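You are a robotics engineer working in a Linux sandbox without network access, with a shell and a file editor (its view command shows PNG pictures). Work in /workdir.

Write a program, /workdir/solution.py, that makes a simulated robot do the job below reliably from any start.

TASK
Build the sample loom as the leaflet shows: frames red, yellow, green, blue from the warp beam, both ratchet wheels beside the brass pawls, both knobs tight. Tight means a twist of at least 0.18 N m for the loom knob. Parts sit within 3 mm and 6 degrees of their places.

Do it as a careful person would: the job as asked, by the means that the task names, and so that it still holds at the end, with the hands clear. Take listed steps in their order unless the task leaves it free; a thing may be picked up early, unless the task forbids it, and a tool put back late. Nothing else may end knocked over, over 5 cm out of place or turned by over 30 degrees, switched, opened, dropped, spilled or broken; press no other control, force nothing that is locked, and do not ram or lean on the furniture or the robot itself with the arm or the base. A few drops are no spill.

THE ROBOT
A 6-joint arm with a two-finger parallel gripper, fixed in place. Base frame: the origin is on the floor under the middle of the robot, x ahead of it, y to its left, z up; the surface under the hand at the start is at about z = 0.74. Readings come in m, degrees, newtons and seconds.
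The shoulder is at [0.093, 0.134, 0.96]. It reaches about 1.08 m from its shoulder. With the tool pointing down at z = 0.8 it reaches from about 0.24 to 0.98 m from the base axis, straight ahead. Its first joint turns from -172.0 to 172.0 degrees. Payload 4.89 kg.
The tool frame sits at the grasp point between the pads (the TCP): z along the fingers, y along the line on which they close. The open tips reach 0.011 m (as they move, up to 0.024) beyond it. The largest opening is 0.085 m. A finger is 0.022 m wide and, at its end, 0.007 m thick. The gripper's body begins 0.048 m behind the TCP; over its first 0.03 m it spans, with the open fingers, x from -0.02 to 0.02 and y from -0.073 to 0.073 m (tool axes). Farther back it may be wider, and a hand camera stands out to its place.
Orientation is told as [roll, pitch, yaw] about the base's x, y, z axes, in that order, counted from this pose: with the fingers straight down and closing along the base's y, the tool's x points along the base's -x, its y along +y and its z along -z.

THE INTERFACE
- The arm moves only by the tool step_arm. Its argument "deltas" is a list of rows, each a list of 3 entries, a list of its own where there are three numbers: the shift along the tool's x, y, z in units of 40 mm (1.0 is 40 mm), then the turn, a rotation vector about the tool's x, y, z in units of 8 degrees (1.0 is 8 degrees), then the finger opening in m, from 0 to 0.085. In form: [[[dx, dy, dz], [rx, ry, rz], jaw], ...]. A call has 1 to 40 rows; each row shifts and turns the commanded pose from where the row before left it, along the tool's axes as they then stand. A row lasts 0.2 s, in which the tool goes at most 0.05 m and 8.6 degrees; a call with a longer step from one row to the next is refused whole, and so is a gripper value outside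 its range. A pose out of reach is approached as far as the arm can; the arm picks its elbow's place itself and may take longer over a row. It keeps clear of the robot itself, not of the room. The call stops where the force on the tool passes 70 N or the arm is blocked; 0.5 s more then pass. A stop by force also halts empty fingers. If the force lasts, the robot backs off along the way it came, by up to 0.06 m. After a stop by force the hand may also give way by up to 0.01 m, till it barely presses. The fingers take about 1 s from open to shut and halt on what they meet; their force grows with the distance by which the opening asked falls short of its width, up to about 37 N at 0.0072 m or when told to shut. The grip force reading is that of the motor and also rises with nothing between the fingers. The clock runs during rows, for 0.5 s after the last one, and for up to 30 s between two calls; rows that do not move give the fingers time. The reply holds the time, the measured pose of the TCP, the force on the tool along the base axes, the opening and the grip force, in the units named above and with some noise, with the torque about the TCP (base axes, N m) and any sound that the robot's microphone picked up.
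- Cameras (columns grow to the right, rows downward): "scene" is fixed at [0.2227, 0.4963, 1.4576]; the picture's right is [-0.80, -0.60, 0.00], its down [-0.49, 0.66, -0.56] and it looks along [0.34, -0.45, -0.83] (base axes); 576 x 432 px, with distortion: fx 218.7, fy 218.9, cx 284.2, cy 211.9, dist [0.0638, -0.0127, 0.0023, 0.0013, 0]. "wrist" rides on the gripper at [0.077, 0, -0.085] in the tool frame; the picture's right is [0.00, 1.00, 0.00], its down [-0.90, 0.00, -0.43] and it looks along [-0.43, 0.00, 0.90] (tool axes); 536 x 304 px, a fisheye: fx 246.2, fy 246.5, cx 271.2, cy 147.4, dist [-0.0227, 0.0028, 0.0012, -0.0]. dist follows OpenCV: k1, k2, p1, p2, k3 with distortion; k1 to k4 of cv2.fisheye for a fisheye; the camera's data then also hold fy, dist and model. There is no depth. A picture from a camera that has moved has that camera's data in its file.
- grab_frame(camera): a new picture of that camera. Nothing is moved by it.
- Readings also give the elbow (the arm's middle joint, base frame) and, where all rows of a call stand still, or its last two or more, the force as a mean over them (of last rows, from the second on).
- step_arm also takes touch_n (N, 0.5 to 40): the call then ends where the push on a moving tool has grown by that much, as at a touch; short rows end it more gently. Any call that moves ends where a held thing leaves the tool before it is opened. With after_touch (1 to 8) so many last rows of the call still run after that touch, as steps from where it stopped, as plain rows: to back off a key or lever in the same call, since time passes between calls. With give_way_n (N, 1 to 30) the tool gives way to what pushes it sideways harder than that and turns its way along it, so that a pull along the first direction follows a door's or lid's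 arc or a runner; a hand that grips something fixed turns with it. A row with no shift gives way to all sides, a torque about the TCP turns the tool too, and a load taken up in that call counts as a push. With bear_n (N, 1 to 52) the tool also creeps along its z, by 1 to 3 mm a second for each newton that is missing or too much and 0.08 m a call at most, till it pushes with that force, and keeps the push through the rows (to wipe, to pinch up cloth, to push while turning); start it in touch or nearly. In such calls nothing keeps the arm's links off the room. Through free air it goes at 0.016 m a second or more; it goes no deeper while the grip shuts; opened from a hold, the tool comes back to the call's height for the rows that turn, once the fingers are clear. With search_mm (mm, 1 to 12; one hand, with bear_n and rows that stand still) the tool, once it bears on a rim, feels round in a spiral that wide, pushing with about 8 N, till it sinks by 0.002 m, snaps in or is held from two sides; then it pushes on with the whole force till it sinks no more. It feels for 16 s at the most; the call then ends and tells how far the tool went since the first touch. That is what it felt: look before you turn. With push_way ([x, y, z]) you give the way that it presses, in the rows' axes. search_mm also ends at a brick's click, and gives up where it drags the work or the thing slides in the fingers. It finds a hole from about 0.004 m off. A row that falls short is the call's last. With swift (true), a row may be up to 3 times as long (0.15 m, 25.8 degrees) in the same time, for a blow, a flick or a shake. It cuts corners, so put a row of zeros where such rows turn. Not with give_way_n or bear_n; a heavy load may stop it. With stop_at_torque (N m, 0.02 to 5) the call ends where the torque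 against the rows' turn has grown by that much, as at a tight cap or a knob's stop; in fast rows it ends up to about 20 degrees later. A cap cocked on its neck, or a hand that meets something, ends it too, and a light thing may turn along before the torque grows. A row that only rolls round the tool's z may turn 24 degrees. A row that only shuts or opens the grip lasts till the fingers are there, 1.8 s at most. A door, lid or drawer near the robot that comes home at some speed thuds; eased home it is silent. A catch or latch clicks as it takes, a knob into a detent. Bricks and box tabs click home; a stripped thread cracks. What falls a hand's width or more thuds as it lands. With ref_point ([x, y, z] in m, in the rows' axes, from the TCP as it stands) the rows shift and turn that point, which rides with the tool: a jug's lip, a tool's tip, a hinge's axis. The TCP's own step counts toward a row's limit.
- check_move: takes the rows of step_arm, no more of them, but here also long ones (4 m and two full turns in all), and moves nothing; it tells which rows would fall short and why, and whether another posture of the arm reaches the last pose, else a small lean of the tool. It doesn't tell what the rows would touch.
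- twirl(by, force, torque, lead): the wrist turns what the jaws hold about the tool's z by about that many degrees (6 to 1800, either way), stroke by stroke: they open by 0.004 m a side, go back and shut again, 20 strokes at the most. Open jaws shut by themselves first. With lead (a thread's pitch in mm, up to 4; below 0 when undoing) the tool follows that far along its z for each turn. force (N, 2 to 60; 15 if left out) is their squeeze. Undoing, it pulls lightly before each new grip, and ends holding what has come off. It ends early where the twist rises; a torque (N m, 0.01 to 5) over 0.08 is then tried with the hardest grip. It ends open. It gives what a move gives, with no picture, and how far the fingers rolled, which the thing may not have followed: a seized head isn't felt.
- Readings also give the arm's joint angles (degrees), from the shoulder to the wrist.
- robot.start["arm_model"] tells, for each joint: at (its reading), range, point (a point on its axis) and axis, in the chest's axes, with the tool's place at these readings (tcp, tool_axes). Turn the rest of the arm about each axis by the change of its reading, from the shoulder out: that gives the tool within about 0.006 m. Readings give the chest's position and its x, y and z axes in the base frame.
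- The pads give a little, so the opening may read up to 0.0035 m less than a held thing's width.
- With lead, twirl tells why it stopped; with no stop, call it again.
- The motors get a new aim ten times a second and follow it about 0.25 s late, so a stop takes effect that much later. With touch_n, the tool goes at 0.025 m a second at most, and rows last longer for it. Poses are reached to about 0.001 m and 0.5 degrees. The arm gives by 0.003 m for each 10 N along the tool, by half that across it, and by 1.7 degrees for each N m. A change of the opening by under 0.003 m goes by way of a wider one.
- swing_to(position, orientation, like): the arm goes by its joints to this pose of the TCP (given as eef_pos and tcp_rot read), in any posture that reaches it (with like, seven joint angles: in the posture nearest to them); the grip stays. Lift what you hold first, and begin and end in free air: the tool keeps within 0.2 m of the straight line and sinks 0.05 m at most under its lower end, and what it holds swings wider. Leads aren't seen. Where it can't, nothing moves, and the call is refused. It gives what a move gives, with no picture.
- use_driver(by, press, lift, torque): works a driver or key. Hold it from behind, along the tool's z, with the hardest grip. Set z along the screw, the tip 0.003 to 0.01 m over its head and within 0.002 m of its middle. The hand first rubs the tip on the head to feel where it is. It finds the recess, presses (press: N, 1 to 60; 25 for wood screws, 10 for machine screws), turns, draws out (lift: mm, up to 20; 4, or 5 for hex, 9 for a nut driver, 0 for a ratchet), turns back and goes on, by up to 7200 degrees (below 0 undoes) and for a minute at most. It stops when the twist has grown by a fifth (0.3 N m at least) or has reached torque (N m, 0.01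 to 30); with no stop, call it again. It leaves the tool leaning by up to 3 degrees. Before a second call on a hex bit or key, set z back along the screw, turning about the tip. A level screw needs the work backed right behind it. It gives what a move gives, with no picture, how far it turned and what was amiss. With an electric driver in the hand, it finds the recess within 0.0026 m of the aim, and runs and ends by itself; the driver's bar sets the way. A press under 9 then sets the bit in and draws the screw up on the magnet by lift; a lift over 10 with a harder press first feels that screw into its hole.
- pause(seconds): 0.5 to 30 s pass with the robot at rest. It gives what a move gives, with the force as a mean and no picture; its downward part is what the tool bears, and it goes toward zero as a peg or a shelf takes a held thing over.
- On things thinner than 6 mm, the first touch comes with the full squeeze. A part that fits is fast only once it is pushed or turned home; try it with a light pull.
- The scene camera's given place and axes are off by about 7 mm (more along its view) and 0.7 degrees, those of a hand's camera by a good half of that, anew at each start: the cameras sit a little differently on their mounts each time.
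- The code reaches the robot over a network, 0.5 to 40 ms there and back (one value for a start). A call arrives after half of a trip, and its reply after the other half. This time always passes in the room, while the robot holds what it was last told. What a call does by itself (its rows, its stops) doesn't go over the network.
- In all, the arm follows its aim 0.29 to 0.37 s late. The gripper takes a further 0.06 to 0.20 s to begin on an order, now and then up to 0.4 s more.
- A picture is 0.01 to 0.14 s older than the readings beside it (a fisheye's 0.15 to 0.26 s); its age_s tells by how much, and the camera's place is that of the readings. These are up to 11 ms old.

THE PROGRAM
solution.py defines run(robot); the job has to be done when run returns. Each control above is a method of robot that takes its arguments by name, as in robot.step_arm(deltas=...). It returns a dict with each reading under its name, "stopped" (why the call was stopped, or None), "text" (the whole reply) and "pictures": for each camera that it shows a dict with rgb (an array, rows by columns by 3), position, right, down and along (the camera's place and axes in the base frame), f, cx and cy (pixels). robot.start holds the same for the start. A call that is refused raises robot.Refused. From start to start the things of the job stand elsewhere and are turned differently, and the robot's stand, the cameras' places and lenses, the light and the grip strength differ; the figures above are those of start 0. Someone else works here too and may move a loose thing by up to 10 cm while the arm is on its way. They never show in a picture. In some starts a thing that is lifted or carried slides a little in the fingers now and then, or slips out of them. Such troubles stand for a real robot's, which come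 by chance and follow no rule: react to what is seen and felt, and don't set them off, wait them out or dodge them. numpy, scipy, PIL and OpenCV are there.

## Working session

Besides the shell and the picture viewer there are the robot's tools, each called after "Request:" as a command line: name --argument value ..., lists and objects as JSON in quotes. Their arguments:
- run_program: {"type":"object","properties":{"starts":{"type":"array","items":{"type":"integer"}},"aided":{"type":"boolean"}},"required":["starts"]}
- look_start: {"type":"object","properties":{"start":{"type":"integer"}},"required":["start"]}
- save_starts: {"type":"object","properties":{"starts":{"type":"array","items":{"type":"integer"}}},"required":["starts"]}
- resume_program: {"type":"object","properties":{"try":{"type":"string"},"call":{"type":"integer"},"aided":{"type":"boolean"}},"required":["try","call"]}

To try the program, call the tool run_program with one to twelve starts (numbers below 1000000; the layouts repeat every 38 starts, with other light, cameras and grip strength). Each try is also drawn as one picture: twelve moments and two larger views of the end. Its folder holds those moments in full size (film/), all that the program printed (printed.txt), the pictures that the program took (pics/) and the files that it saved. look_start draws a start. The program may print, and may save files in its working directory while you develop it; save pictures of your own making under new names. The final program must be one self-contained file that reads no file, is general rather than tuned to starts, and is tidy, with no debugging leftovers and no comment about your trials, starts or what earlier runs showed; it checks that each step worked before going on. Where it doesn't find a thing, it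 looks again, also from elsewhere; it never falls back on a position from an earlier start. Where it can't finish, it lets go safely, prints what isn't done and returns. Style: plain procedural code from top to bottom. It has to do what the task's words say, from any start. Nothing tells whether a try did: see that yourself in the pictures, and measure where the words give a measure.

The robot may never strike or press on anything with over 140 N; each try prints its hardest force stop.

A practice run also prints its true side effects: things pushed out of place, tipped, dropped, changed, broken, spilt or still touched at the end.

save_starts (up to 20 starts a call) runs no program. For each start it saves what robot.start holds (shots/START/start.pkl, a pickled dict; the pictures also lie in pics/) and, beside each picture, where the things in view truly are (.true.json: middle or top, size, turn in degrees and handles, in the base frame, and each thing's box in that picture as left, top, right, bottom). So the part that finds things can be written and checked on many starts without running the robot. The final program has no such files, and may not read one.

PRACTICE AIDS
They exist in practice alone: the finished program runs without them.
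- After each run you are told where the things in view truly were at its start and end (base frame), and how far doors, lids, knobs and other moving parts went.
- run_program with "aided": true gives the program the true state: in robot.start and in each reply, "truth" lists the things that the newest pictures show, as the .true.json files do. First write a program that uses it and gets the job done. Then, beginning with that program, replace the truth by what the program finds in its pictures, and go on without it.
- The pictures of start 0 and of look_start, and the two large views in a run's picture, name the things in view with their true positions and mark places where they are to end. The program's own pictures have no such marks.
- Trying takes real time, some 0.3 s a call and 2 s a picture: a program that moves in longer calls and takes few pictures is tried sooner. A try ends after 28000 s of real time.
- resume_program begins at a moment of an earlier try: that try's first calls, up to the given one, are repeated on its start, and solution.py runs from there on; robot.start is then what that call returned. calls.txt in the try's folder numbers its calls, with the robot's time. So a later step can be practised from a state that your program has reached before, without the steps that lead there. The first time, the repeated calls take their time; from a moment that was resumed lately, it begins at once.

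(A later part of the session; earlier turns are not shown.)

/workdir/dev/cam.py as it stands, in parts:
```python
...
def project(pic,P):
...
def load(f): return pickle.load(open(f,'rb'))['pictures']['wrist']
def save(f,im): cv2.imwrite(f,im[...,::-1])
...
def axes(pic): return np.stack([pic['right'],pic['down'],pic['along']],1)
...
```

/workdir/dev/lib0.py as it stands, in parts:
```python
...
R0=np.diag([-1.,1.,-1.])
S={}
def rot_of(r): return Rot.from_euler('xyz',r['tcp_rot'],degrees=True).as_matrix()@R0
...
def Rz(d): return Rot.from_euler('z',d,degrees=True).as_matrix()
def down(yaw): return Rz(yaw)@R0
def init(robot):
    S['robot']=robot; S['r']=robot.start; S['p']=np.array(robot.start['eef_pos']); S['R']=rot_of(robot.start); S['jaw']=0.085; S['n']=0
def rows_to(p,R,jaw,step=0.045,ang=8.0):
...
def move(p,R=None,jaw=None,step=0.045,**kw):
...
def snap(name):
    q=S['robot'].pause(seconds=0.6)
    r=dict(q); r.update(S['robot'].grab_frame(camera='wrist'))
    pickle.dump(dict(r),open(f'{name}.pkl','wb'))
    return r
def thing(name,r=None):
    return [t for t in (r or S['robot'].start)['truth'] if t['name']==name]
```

View /tmp/a.png

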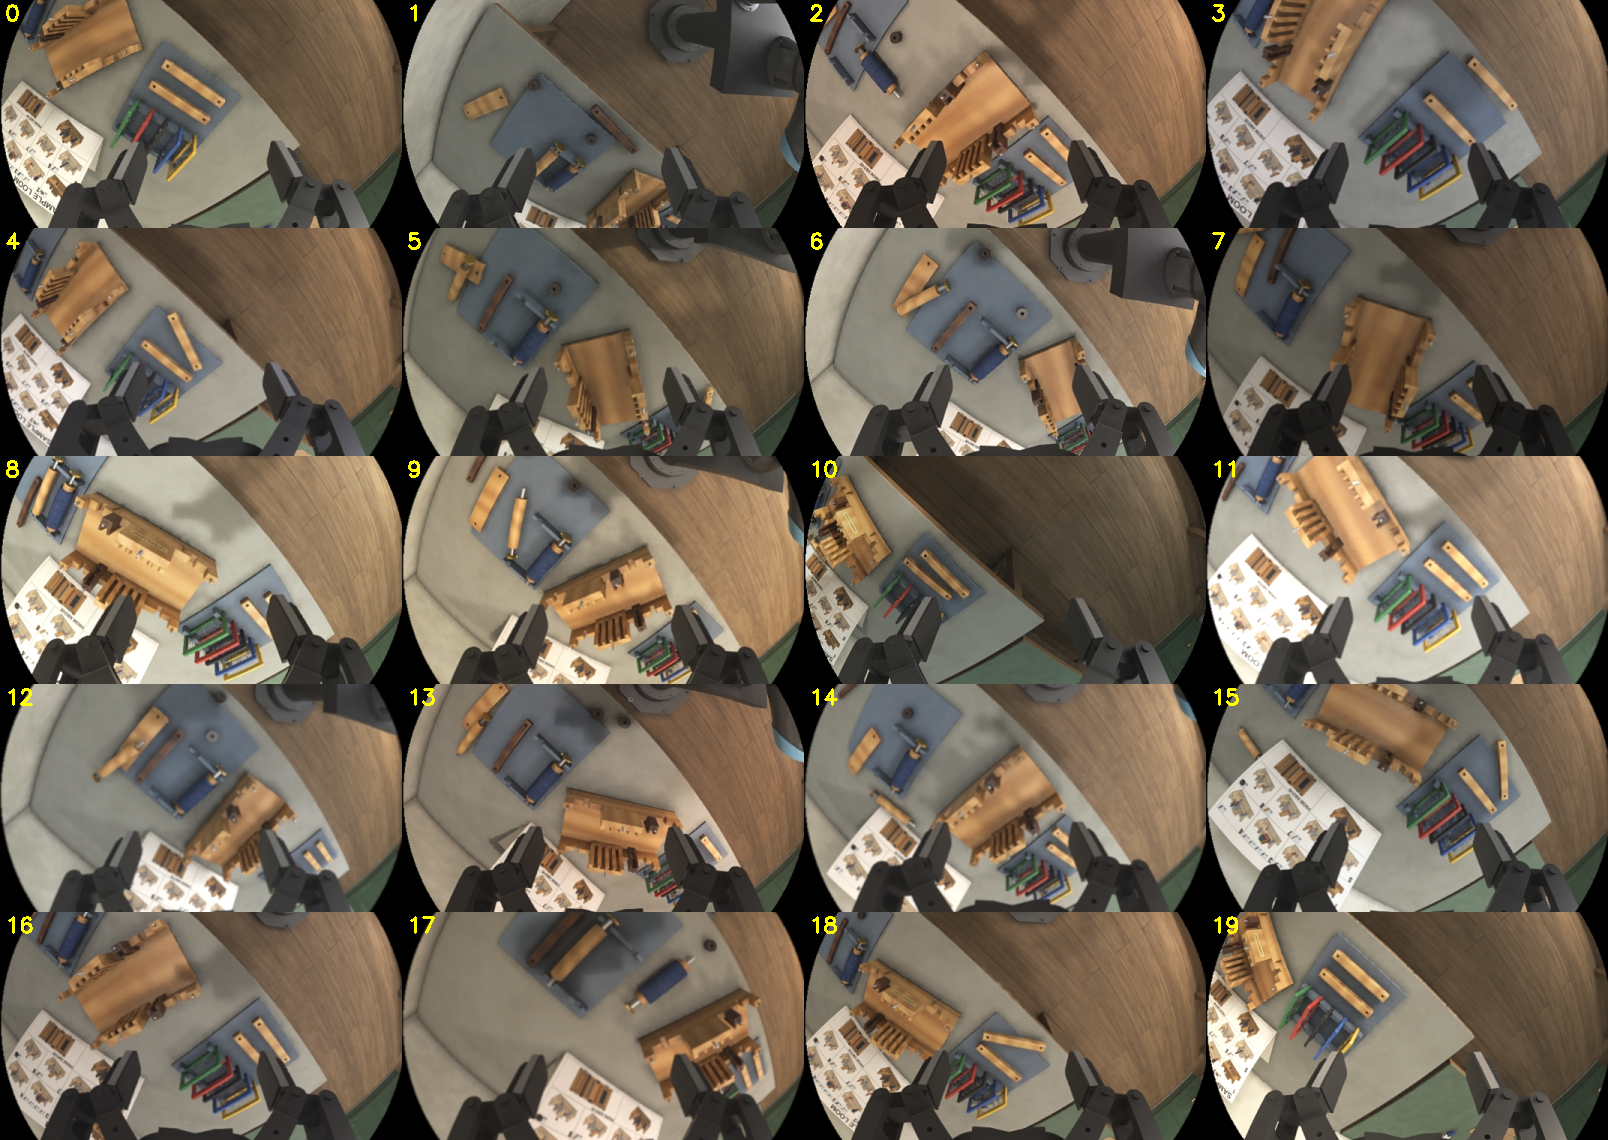

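```bash
cd /workdir; cat > dev/ex3.py <<'E'
def err(r): 
    return np.round((np.array(r['eef_pos'])-S['p'])*1000,1), np.round(np.degrees(Rot.from_matrix(rot_of(r)@S['R'].T).as_rotvec()),2)
def run(robot):
    init(robot)
    f=open('log.txt','w')
    def P(*a): print(*a,file=f,flush=True)
    for tgt,yaw in [([0.5,-0.3,1.05],-40),([0.7,-0.3,0.98],30),([0.3,-0.6,0.95],-100),([0.3,-0.6,0.85],-100),([0.301,-0.6,0.85],-100),([0.302,-0.6,0.85],-100),([0.302,-0.6,0.85],-100.5),([0.3,-0.6,0.85],-100)]:
        t=time.time(); r=move(tgt,down(yaw)); P('move',tgt,yaw,r['time'],*err(r),round(time.time()-t,2))
        for i in range(3):
            t=time.time(); r=robot.pause(seconds=0.5); P('   pause',r['time'],*err(r),r['mean force'],round(time.time()-t,2))
        t=time.time(); r=move(tgt,down(yaw)); P('   zero row',r['time'],*err(r),round(time.time()-t,2))
    for j in (0.085,0.07,0.05,0.035,0.022,0.008,0.0):
        r=move(S['p'],jaw=j); r=snap(f'jaw{int(j*1000):02d}'); P(j,r['finger_gap'],r['grasp_force'])
    move(S['p'],jaw=0.085)
    for i,t in enumerate(thing('loom knob')):
        c=np.array(t['centre'])
        for j,(yaw,off) in enumerate([(-45,[0.045,0,0.035]),(-45,[-0.0,0,0.035]),(-100,[0.03,0,0.035])]):
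            move(c+Rz(yaw)@off+[0,0,0.06],down(yaw)); move(c+Rz(yaw)@off); snap(f'knob{i}{j}')
    move(S['p']+[0,0,0.15])
    sc=robot.start['pictures']['scene']; P(sc['position'],sc['along'])
    for k,yaw in enumerate([0,-90,-135]):
        for jaw in (0.085,0.02):
            move([0.62,-0.33,1.12],down(yaw),jaw=jaw); robot.pause(seconds=0.6)
            r=robot.grab_frame(camera='scene'); pickle.dump(r['pictures']['scene'],open(f'grip{k}_{int(jaw*1000)}.pkl','wb'))
E
cat dev/lib0.py dev/ex3.py > solution.py; cat shots/7/pics/000_scene.json;  cat shots/4/pics/000_scene.json
```

```text
{"position": [0.4, -0.4994, 1.2962], "right": [0.9967, 0.0818, 0.0], "down": [0.0816, -0.9947, -0.0631], "along": [-0.0052, 0.0629, -0.998], "f": 214.6, "cx": 284.2, "cy": 211.9, "fy": 214.8, "dist": [0.0638, -0.0127, 0.0023, 0.0013, 0], "model": "radial", "age_s": 0.051}{"position": [0.4019, 0.4927, 1.3011], "right": [-0.9691, -0.2467, 0.0], "down": [-0.0947, 0.3721, -0.9234], "along": [0.2278, -0.8948, -0.3839], "f": 275.7, "cx": 284.2, "cy": 211.9, "fy": 275.9, "dist": [0.0638, -0.0127, 0.0023, 0.0013, 0], "model": "radial", "age_s": 0.023}
```

Request:
run_program --starts '[7]' --aided true

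```text
start 7: the program ran to its end; ended at 109 s after 105 calls; force stops 0; side effects: none; picture: runs/006_start7/film.png
truly, at the start (base frame, m): loom frame middle [0.57, -0.456, 0.808], turned -19.0 degrees; red heddle frame middle [0.764, -0.317, 0.793], turned -135.0 degrees; yellow heddle frame middle [0.858, -0.224, 0.793], turned -135.0 degrees; green heddle frame middle [0.733, -0.349, 0.793], turned -135.0 degrees; blue heddle frame middle [0.827, -0.255, 0.793], turned -135.0 degrees; reed middle [0.795, -0.286, 0.785], turned -135.0 degrees; warp beam middle [0.423, -0.646, 0.773], turned -134.0 degrees; take-up roller middle [0.188, -0.766, 0.761], turned -13.0 degrees; cross beam middle [0.711, -0.202, 0.758], turned -45.0 degrees; cross beam middle [0.668, -0.159, 0.758], turned -45.0 degrees; reed rail middle [0.274, -0.655, 0.757], turned 56.0 degrees; castle board middle [0.289, -0.789, 0.755], turned -134.0 degrees; loom knob middle [0.201, -0.535, 0.749], turned -171.0 degrees; loom knob middle [0.111, -0.621, 0.749], turned 160.0 degrees; beam board middle [0.324, -0.687, 0.76], turned -134.0 degrees
truly, at the end (base frame, m): loom frame middle [0.57, -0.456, 0.808], turned -19.0 degrees; red heddle frame middle [0.764, -0.317, 0.793], turned -135.0 degrees; yellow heddle frame middle [0.858, -0.224, 0.793], turned -135.0 degrees; green heddle frame middle [0.733, -0.349, 0.793], turned -135.0 degrees; blue heddle frame middle [0.827, -0.255, 0.793], turned -135.0 degrees; reed middle [0.795, -0.286, 0.785], turned -135.0 degrees; warp beam middle [0.423, -0.646, 0.773], turned -134.0 degrees; take-up roller middle [0.188, -0.766, 0.761], turned -13.0 degrees; cross beam middle [0.711, -0.202, 0.758], turned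 -45.0 degrees; cross beam middle [0.668, -0.159, 0.758], turned -45.0 degrees; reed rail middle [0.274, -0.655, 0.757], turned 56.0 degrees; castle board middle [0.289, -0.789, 0.755], turned -134.0 degrees; loom knob middle [0.201, -0.535, 0.749], turned -171.0 degrees; loom knob middle [0.111, -0.621, 0.749], turned 160.0 degrees; shaft board middle [0.746, -0.237, 0.756], turned -135.0 degrees
```

```bash
cd /workdir; cat runs/006_start7/log.txt | cut -c1-110; python3 -c "
import sys,glob;sys.path.insert(0,'dev')
from cam import *
D='runs/006_start7/'
def crop(n,u,v): 
    im=load(D+n+'.pkl')['rgb'][max(0,v-50):max(0,v-50)+100,u-67:u+67]; return cv2.resize((255*(im/255)**0.6).astype(np.uint8),None,fx=4,fy=4,interpolation=cv2.INTER_CUBIC)
import json
rows=[]
for i,c in enumerate([[0.201,-0.535,0.749],[0.111,-0.621,0.749]]):
    rows.append(np.hstack([crop(f'knob{i}{j}',*map(int,project(load(D+f'knob{i}{j}.pkl'),c))) for j in range(3)]))
rows.append(np.hstack([load(D+f'jaw{j}.pkl')['rgb'] for j in ('50','22','08')]))
save('/tmp/a.png',np.vstack(rows))
"
```

```text
move [0.5, -0.3, 1.05] -40 1.7 [ 2.6 -0.1  0.7] [-0.24  0.33 -0.1 ] 1.32
   pause 2.7 [ 2.3 -0.5  0.8] [-0.23  0.19  0.  ] [0.07, -0.11, 0.14] 0.76
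   pause 3.7 [ 2.3 -0.5  0.8] [-0.23  0.19  0.  ] [0.26, -0.15, -0.1] 0.77
   pause 4.7 [ 2.3 -0.5  0.8] [-0.23  0.19  0.  ] [0.13, -0.11, -0.02] 0.75
   zero row 5.6 [ 2.3 -0.5  0.8] [-0.23  0.19  0.  ] 0.68
move [0.7, -0.3, 0.98] 30 8.0 [-0.8 -0.7  0.5] [0.09 0.05 0.2 ] 2.35
   pause 9.0 [-1.  -0.8  0.6] [ 0.05 -0.09 -0.  ] [0.24, -0.02, -0.17] 0.74
   pause 10.0 [-1.  -0.8  0.6] [ 0.05 -0.09 -0.  ] [-0.21, 0.29, -0.15] 0.74
   pause 11.0 [-1.  -0.8  0.6] [ 0.05 -0.09 -0.  ] [0.09, 0.24, -0.35] 0.73
   zero row 11.9 [-1.  -0.8  0.6] [ 0.05 -0.09 -0.  ] 1.24
move [0.3, -0.6, 0.95] -100 15.9 [-0.6  0.3 -0.8] [-0.1   0.02 -0.1 ] 2.75
   pause 16.9 [-0.8  0.7 -1. ] [ 0.   0.  -0.1] [-0.12, -0.34, -0.17] 0.75
   pause 17.9 [-0.8  0.7 -1. ] [-0.02 -0.1  -0.1 ] [-0.24, 0.04, 0.1] 1.14
   pause 19.0 [-0.8  0.7 -1. ] [-0.02 -0.1  -0.1 ] [-0.04, 0.04, 0.01] 0.74
   zero row 19.8 [-0.8  0.7 -1. ] [-0.02 -0.1  -0.1 ] 0.66
move [0.3, -0.6, 0.85] -100 21.0 [-2.   1.6 -0.9] [ 0.1  -0.02 -0.1 ] 0.96
   pause 22.0 [-2.   1.3 -1.2] [-0.02 -0.1  -0.1 ] [0.12, -0.04, 0.1] 0.76
   pause 23.1 [-2.   1.3 -1.2] [-0.02 -0.1  -0.1 ] [-0.04, 0.1, 0.1] 1.4
   pause 24.1 [-2.   1.3 -1.1] [-0.02 -0.1  -0.1 ] [0.3, -0.02, -0.21] 0.75
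   zero row 24.9 [-2.   1.3 -1.1] [-0.02 -0.1  -0.1 ] 0.65
move [0.301, -0.6, 0.85] -100 25.7 [-1.8  0.3  0. ] [ 0.   0.  -0.1] 0.67
   pause 26.8 [-1.8  0.4 -0.1] [-0.02 -0.1  -0.1 ] [0.01, -0.12, 0.22] 0.73
   pause 27.8 [-1.8  0.4 -0.1] [-0.02 -0.1  -0.1 ] [-0.13, 0.18, -0.31] 0.73
   pause 28.8 [-1.8  0.4 -0.1] [-0.02 -0.1  -0.1 ] [0.06, -0.04, -0.09] 1.17
   zero row 29.6 [-1.8  0.4  0. ] [-0.02 -0.1  -0.1 ] 0.5
move [0.302, -0.6, 0.85] -100 30.4 [-1.1  0.4 -1.1] [ 0.   0.  -0.1] 0.5
   pause 31.5 [-1.1  0.4 -1.1] [-0.02 -0.1  -0.1 ] [-0.14, -0.1, 0.18] 0.66
   pause 32.5 [-1.1  0.4 -1.1] [-0.02 -0.1  -0.1 ] [-0.01, -0.04, -0.15] 0.69
   pause 33.5 [-1.1  0.4 -1.1] [ 0.   0.  -0.1] [0.26, -0.14, 0.12] 0.67
   zero row 34.3 [-1.1  0.4 -1.1] [-0.02 -0.1  -0.1 ] 1.18
move [0.302, -0.6, 0.85] -100.5 35.2 [-1.1  0.4 -1.1] [-0.02 -0.1  -0.1 ] 0.67
   pause 36.2 [-1.1  0.4 -1.1] [-0.02 -0.1  -0.1 ] [-0.22, -0.12, 0.08] 0.75
   pause 37.2 [-1.1  0.4 -1.1] [-0.02 -0.1  -0.1 ] [0.05, 0.47, -0.1] 0.73
   pause 38.2 [-1.1  0.4 -1.1] [-0.02 -0.1  -0.1 ] [-0.09, 0.02, -0.03] 0.57
   zero row 39.0 [-1.1  0.4 -1.1] [-0.02 -0.1  -0.1 ] 0.54
move [0.3, -0.6, 0.85] -100 39.9 [-0.9  0.5 -1.1] [-0.02 -0.1  -0.1 ] 1.09
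   pause 40.9 [-0.9  0.5 -1.1] [-0.02 -0.1  -0.1 ] [0.2, 0.16, 0.05] 0.66
   pause 41.9 [-0.9  0.4 -1.1] [-0.02 -0.1  -0.1 ] [0.23, -0.17, -0.28] 0.76
   pause 42.9 [-0.9  0.4 -1.1] [-0.02 -0.1  -0.1 ] [0.08, -0.25, 0.13] 0.76
   zero row 43.8 [-0.9  0.5 -1.1] [-0.02 -0.1  -0.1 ] 0.69
0.085 0.0852 0.1
0.07 0.0707 0.0
0.05 0.0503 0.0
0.035 0.0351 0.1
0.022 0.0223 0.1
0.008 0.0082 0.1
0.0 0.0001 23.2
[ 0.4    -0.4994  1.2962] [-0.0052  0.0629 -0.998 ]
```

View /tmp/a.png

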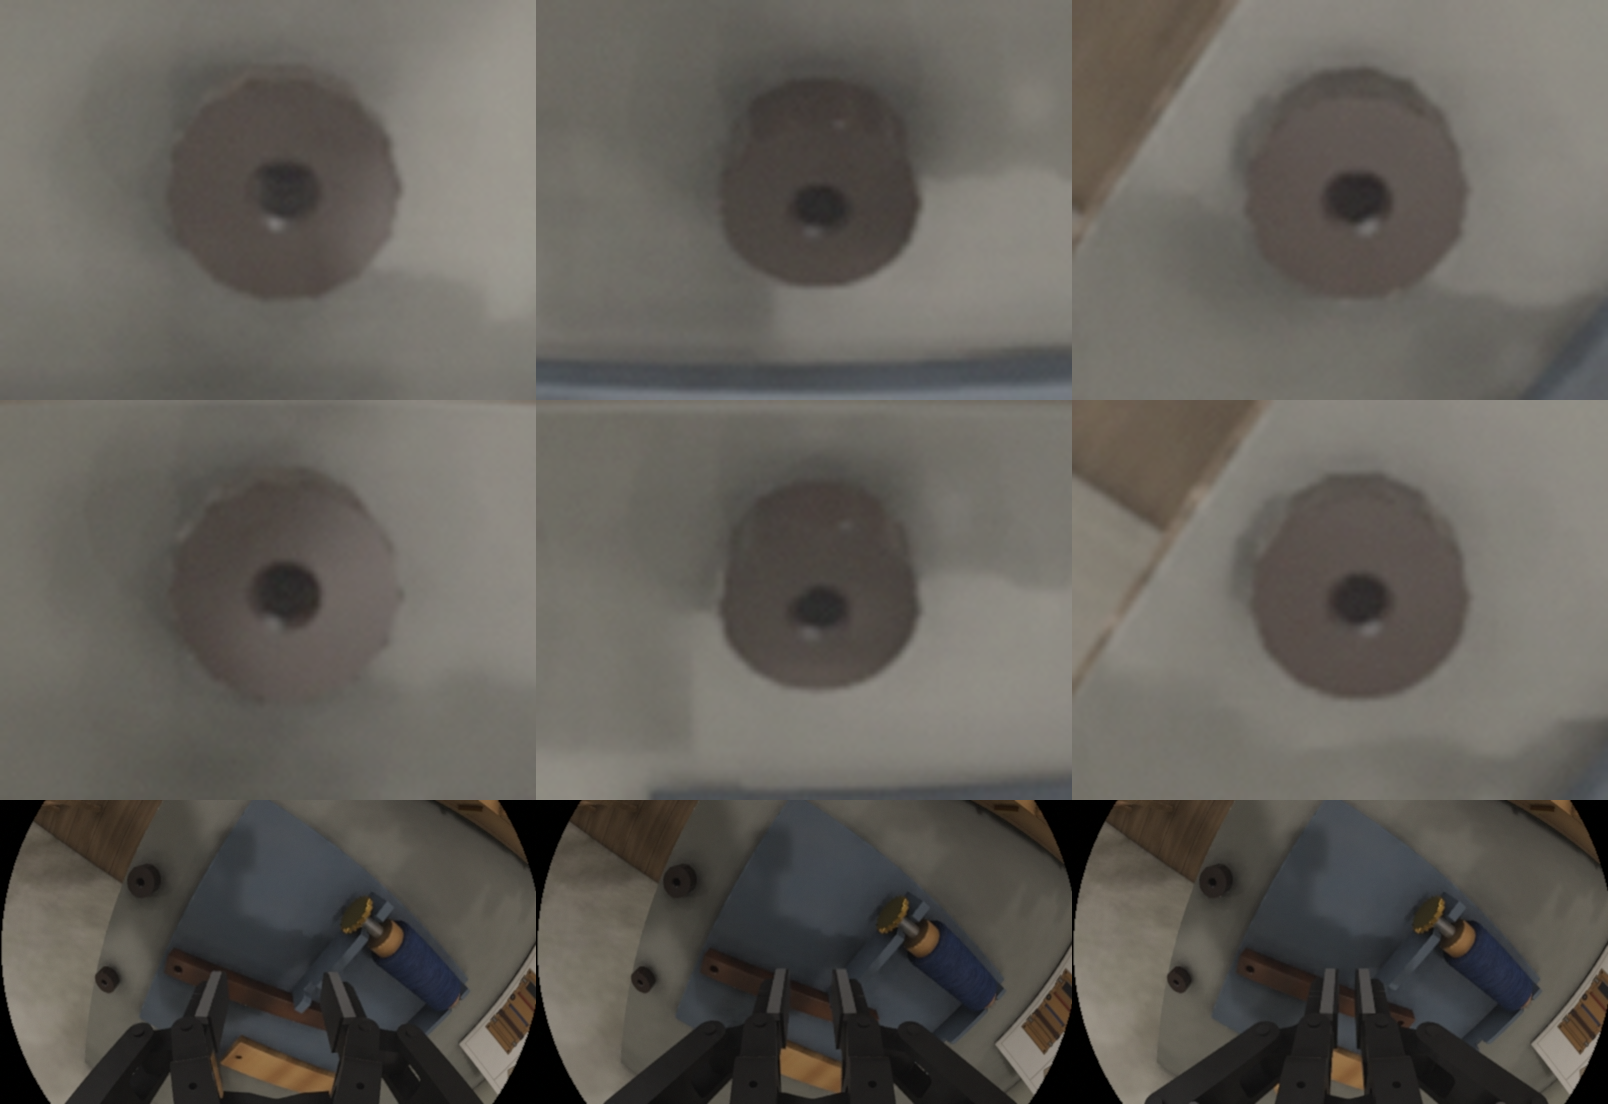

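```bash
cd /workdir; python3 -c "
import sys,glob;sys.path.insert(0,'dev')
from cam import *
D='runs/006_start7/'
ims=[]
for n in ['0_85','1_85','2_20']:
    p=pickle.load(open(D+f'grip{n}.pkl','rb')); im=p['rgb'][:260,310:576]; ims.append(cv2.resize((255*(im/255)**0.6).astype(np.uint8),None,fx=2,fy=2,interpolation=cv2.INTER_CUBIC))
a=np.hstack(ims)
fs=sorted(glob.glob('runs/005_start17/film/*.png'));print(fs[-3:],cv2.imread(fs[0]).shape)
ims=[cv2.resize((255*(cv2.imread(f)[160:300,260:440,::-1]/255)**0.7).astype(np.uint8),(532,414),interpolation=cv2.INTER_CUBIC) for f in (fs[0],fs[5],fs[10])]
save('/tmp/a.png',np.vstack([a,np.hstack(ims)]))
"
```

```text
['runs/005_start17/film/09_276s.png', 'runs/005_start17/film/10_342s.png', 'runs/005_start17/film/11_405s.png'] (400, 640, 3)
```

View /tmp/a.png

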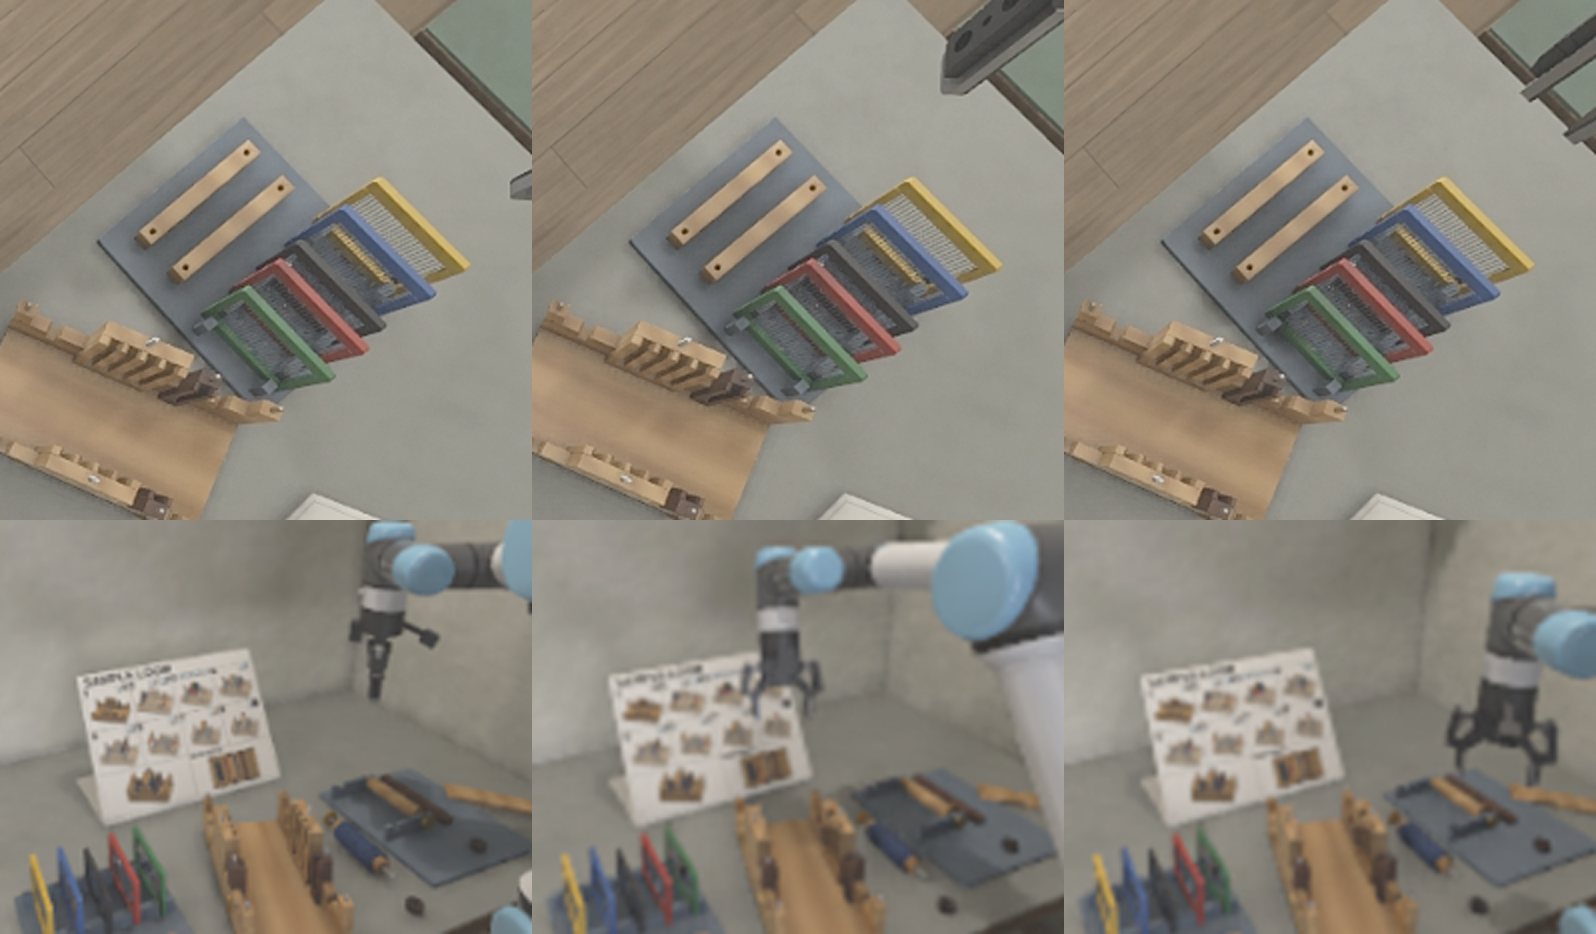

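```bash
cd /workdir; python3 -c "
import sys,glob;sys.path.insert(0,'dev')
from cam import *
p=pickle.load(open('shots/17/start.pkl','rb'))['pictures']['scene']
K=np.array([[p['f'],0,p['cx']],[0,p['fy'],p['cy']],[0,0,1]])
T=np.array([[-1,-1,0],[1,-1,0],[0,0,2**.5]])/2**.5
def hit(uv,ax,val):
    x=cv2.undistortPoints(np.array([[uv]],float)/2,K,p['dist'])[0,0]
    d=T@axes(p)@[x[0],x[1],1];o=T@p['position'];return np.round(o+d*(val-o[ax])/d[ax],3)
print('back left',hit((347,548),2,.74),'back right',hit((705,470),2,.74),'front left',hit((333,848),2,.74),'front',hit((820,630),2,.74))
v=hit((347,548),2,.74)[1]
print('bracket top at wall',hit((480,285),1,v),hit((680,287),1,v),'bottom',hit((480,336),1,v))
for z in (1.3,1.33,1.36,1.39): print(z,hit((330,274),2,z),hit((750,280),2,z))
print('leaflet',hit((528,568),2,.74),hit((655,535),2,.74),hit((503,455),2,1.005),hit((628,440),2,1.005))
"; python3 -c "
from PIL import Image
ims=[Image.open(f'/workdir/shots/{s}/pics/000_scene.png') for s in (4,13,14,5)]
W=Image.new('RGB',(1152,864))
for i,m in enumerate(ims): W.paste(m,((i%2)*576,(i//2)*432))
W.save('/tmp/a.png')"
```

```text
back left [-0.854  1.12   0.74 ] back right [0.482 1.13  0.74 ] front left [-0.85   0.346  0.74 ] front [0.1   0.338 0.74 ]
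bracket top at wall [-0.424  1.12   1.471] [0.277 1.12  1.466] bottom [-0.433  1.12   1.33 ]
1.3 [-0.455 -7.192  1.3  ] [-9.189 -8.356  1.3  ]
1.33 [-0.507 -5.894  1.33 ] [-7.627 -6.842  1.33 ]
1.36 [-0.56  -4.596  1.36 ] [-6.065 -5.329  1.36 ]
1.39 [-0.612 -3.298  1.39 ] [-4.503 -3.816  1.39 ]
leaflet [-0.413  0.804  0.74 ] [-0.004  0.799  0.74 ] [-0.42   0.979  1.005] [-0.023  0.941  1.005]
```

View /tmp/a.png

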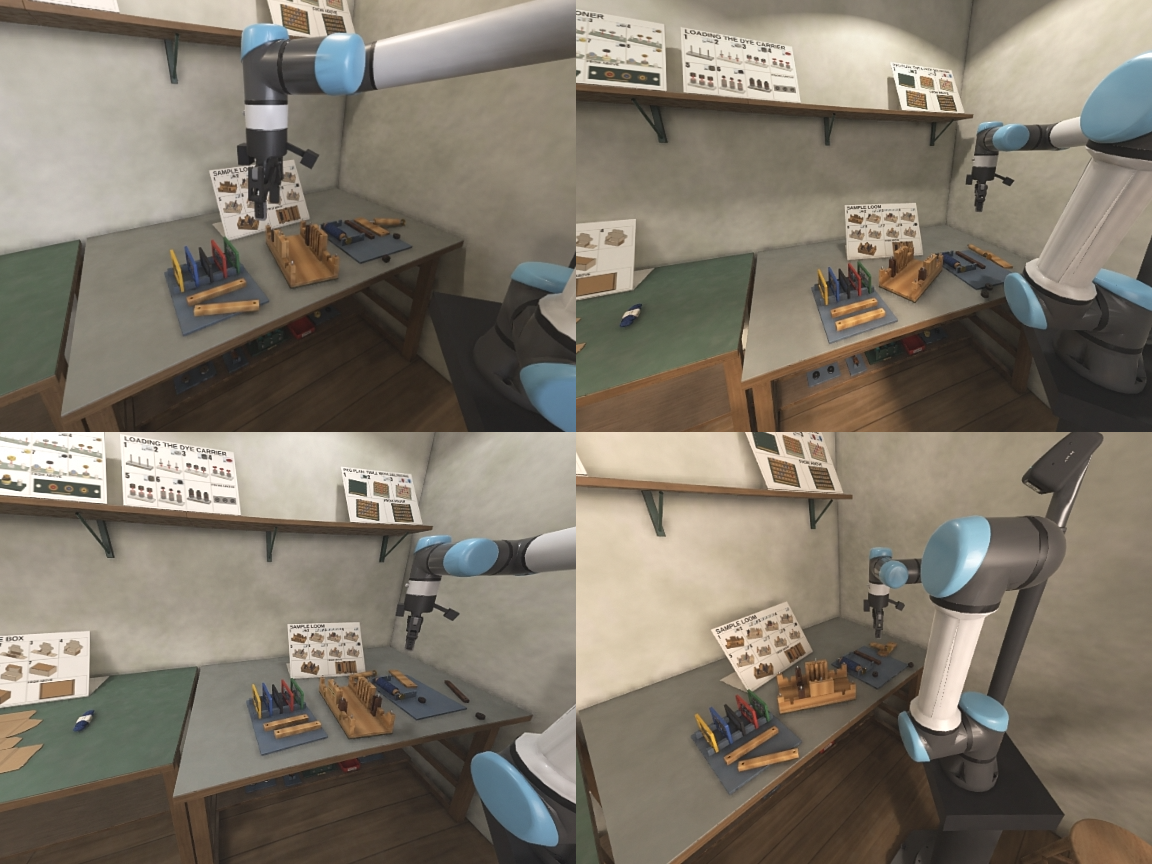

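```bash
cd /workdir; cat > dev/ex4.py <<'E'
def shot(name,p,yaw,tilt=0):
    R=Rz(yaw)@Rot.from_euler('y',tilt,degrees=True).as_matrix()@R0
    y0=S['yaw']; n=int(abs(yaw-y0)//120)+1
    for i in range(1,n): move(S['p'],down(y0+(yaw-y0)*i/n))
    S['yaw']=yaw
    rows=rows_to(np.array(p),R,0.085)+[[[0,0,0],[0,0,0],0.085]]*2
    q=dict(S['robot'].step_arm(deltas=rows)); S['p']=np.array(p);S['R']=R
    q.update(S['robot'].grab_frame(camera='wrist')); pickle.dump(q,open(name+'.pkl','wb'))
    if q['stopped']: print(name,q['stopped'])
def run(robot):
    init(robot); S['yaw']=0
    p=S['p'].copy();p[2]=1.12
    shot('first',p,np.degrees(np.arctan2(p[1],p[0])),10)
    L=thing('loom frame')[0]; c=np.array(L['centre']); b=np.degrees(np.arctan2(c[1],c[0]))
    for k,(r,o) in enumerate([(0.48,30),(0.70,22),(0.48,0),(0.48,-22),(0.48,-44),(0.70,-32),(0.70,-12)]):
        shot(f's{k}',Rz(b+o)@[r,0,1.08],b+o,5)
    y0=(L['yaw']-(b-14)+160)%90-160+(b-14)
    for k in range(4):
        yaw=y0+90*k
        shot(f'c{k}',np.array([c[0],c[1],0.98])+Rz(yaw)@[0.02,0,0],yaw,[0,14,0,14][k])
E
cat dev/lib0.py dev/ex4.py > solution.py
```

```text
(no output)
```

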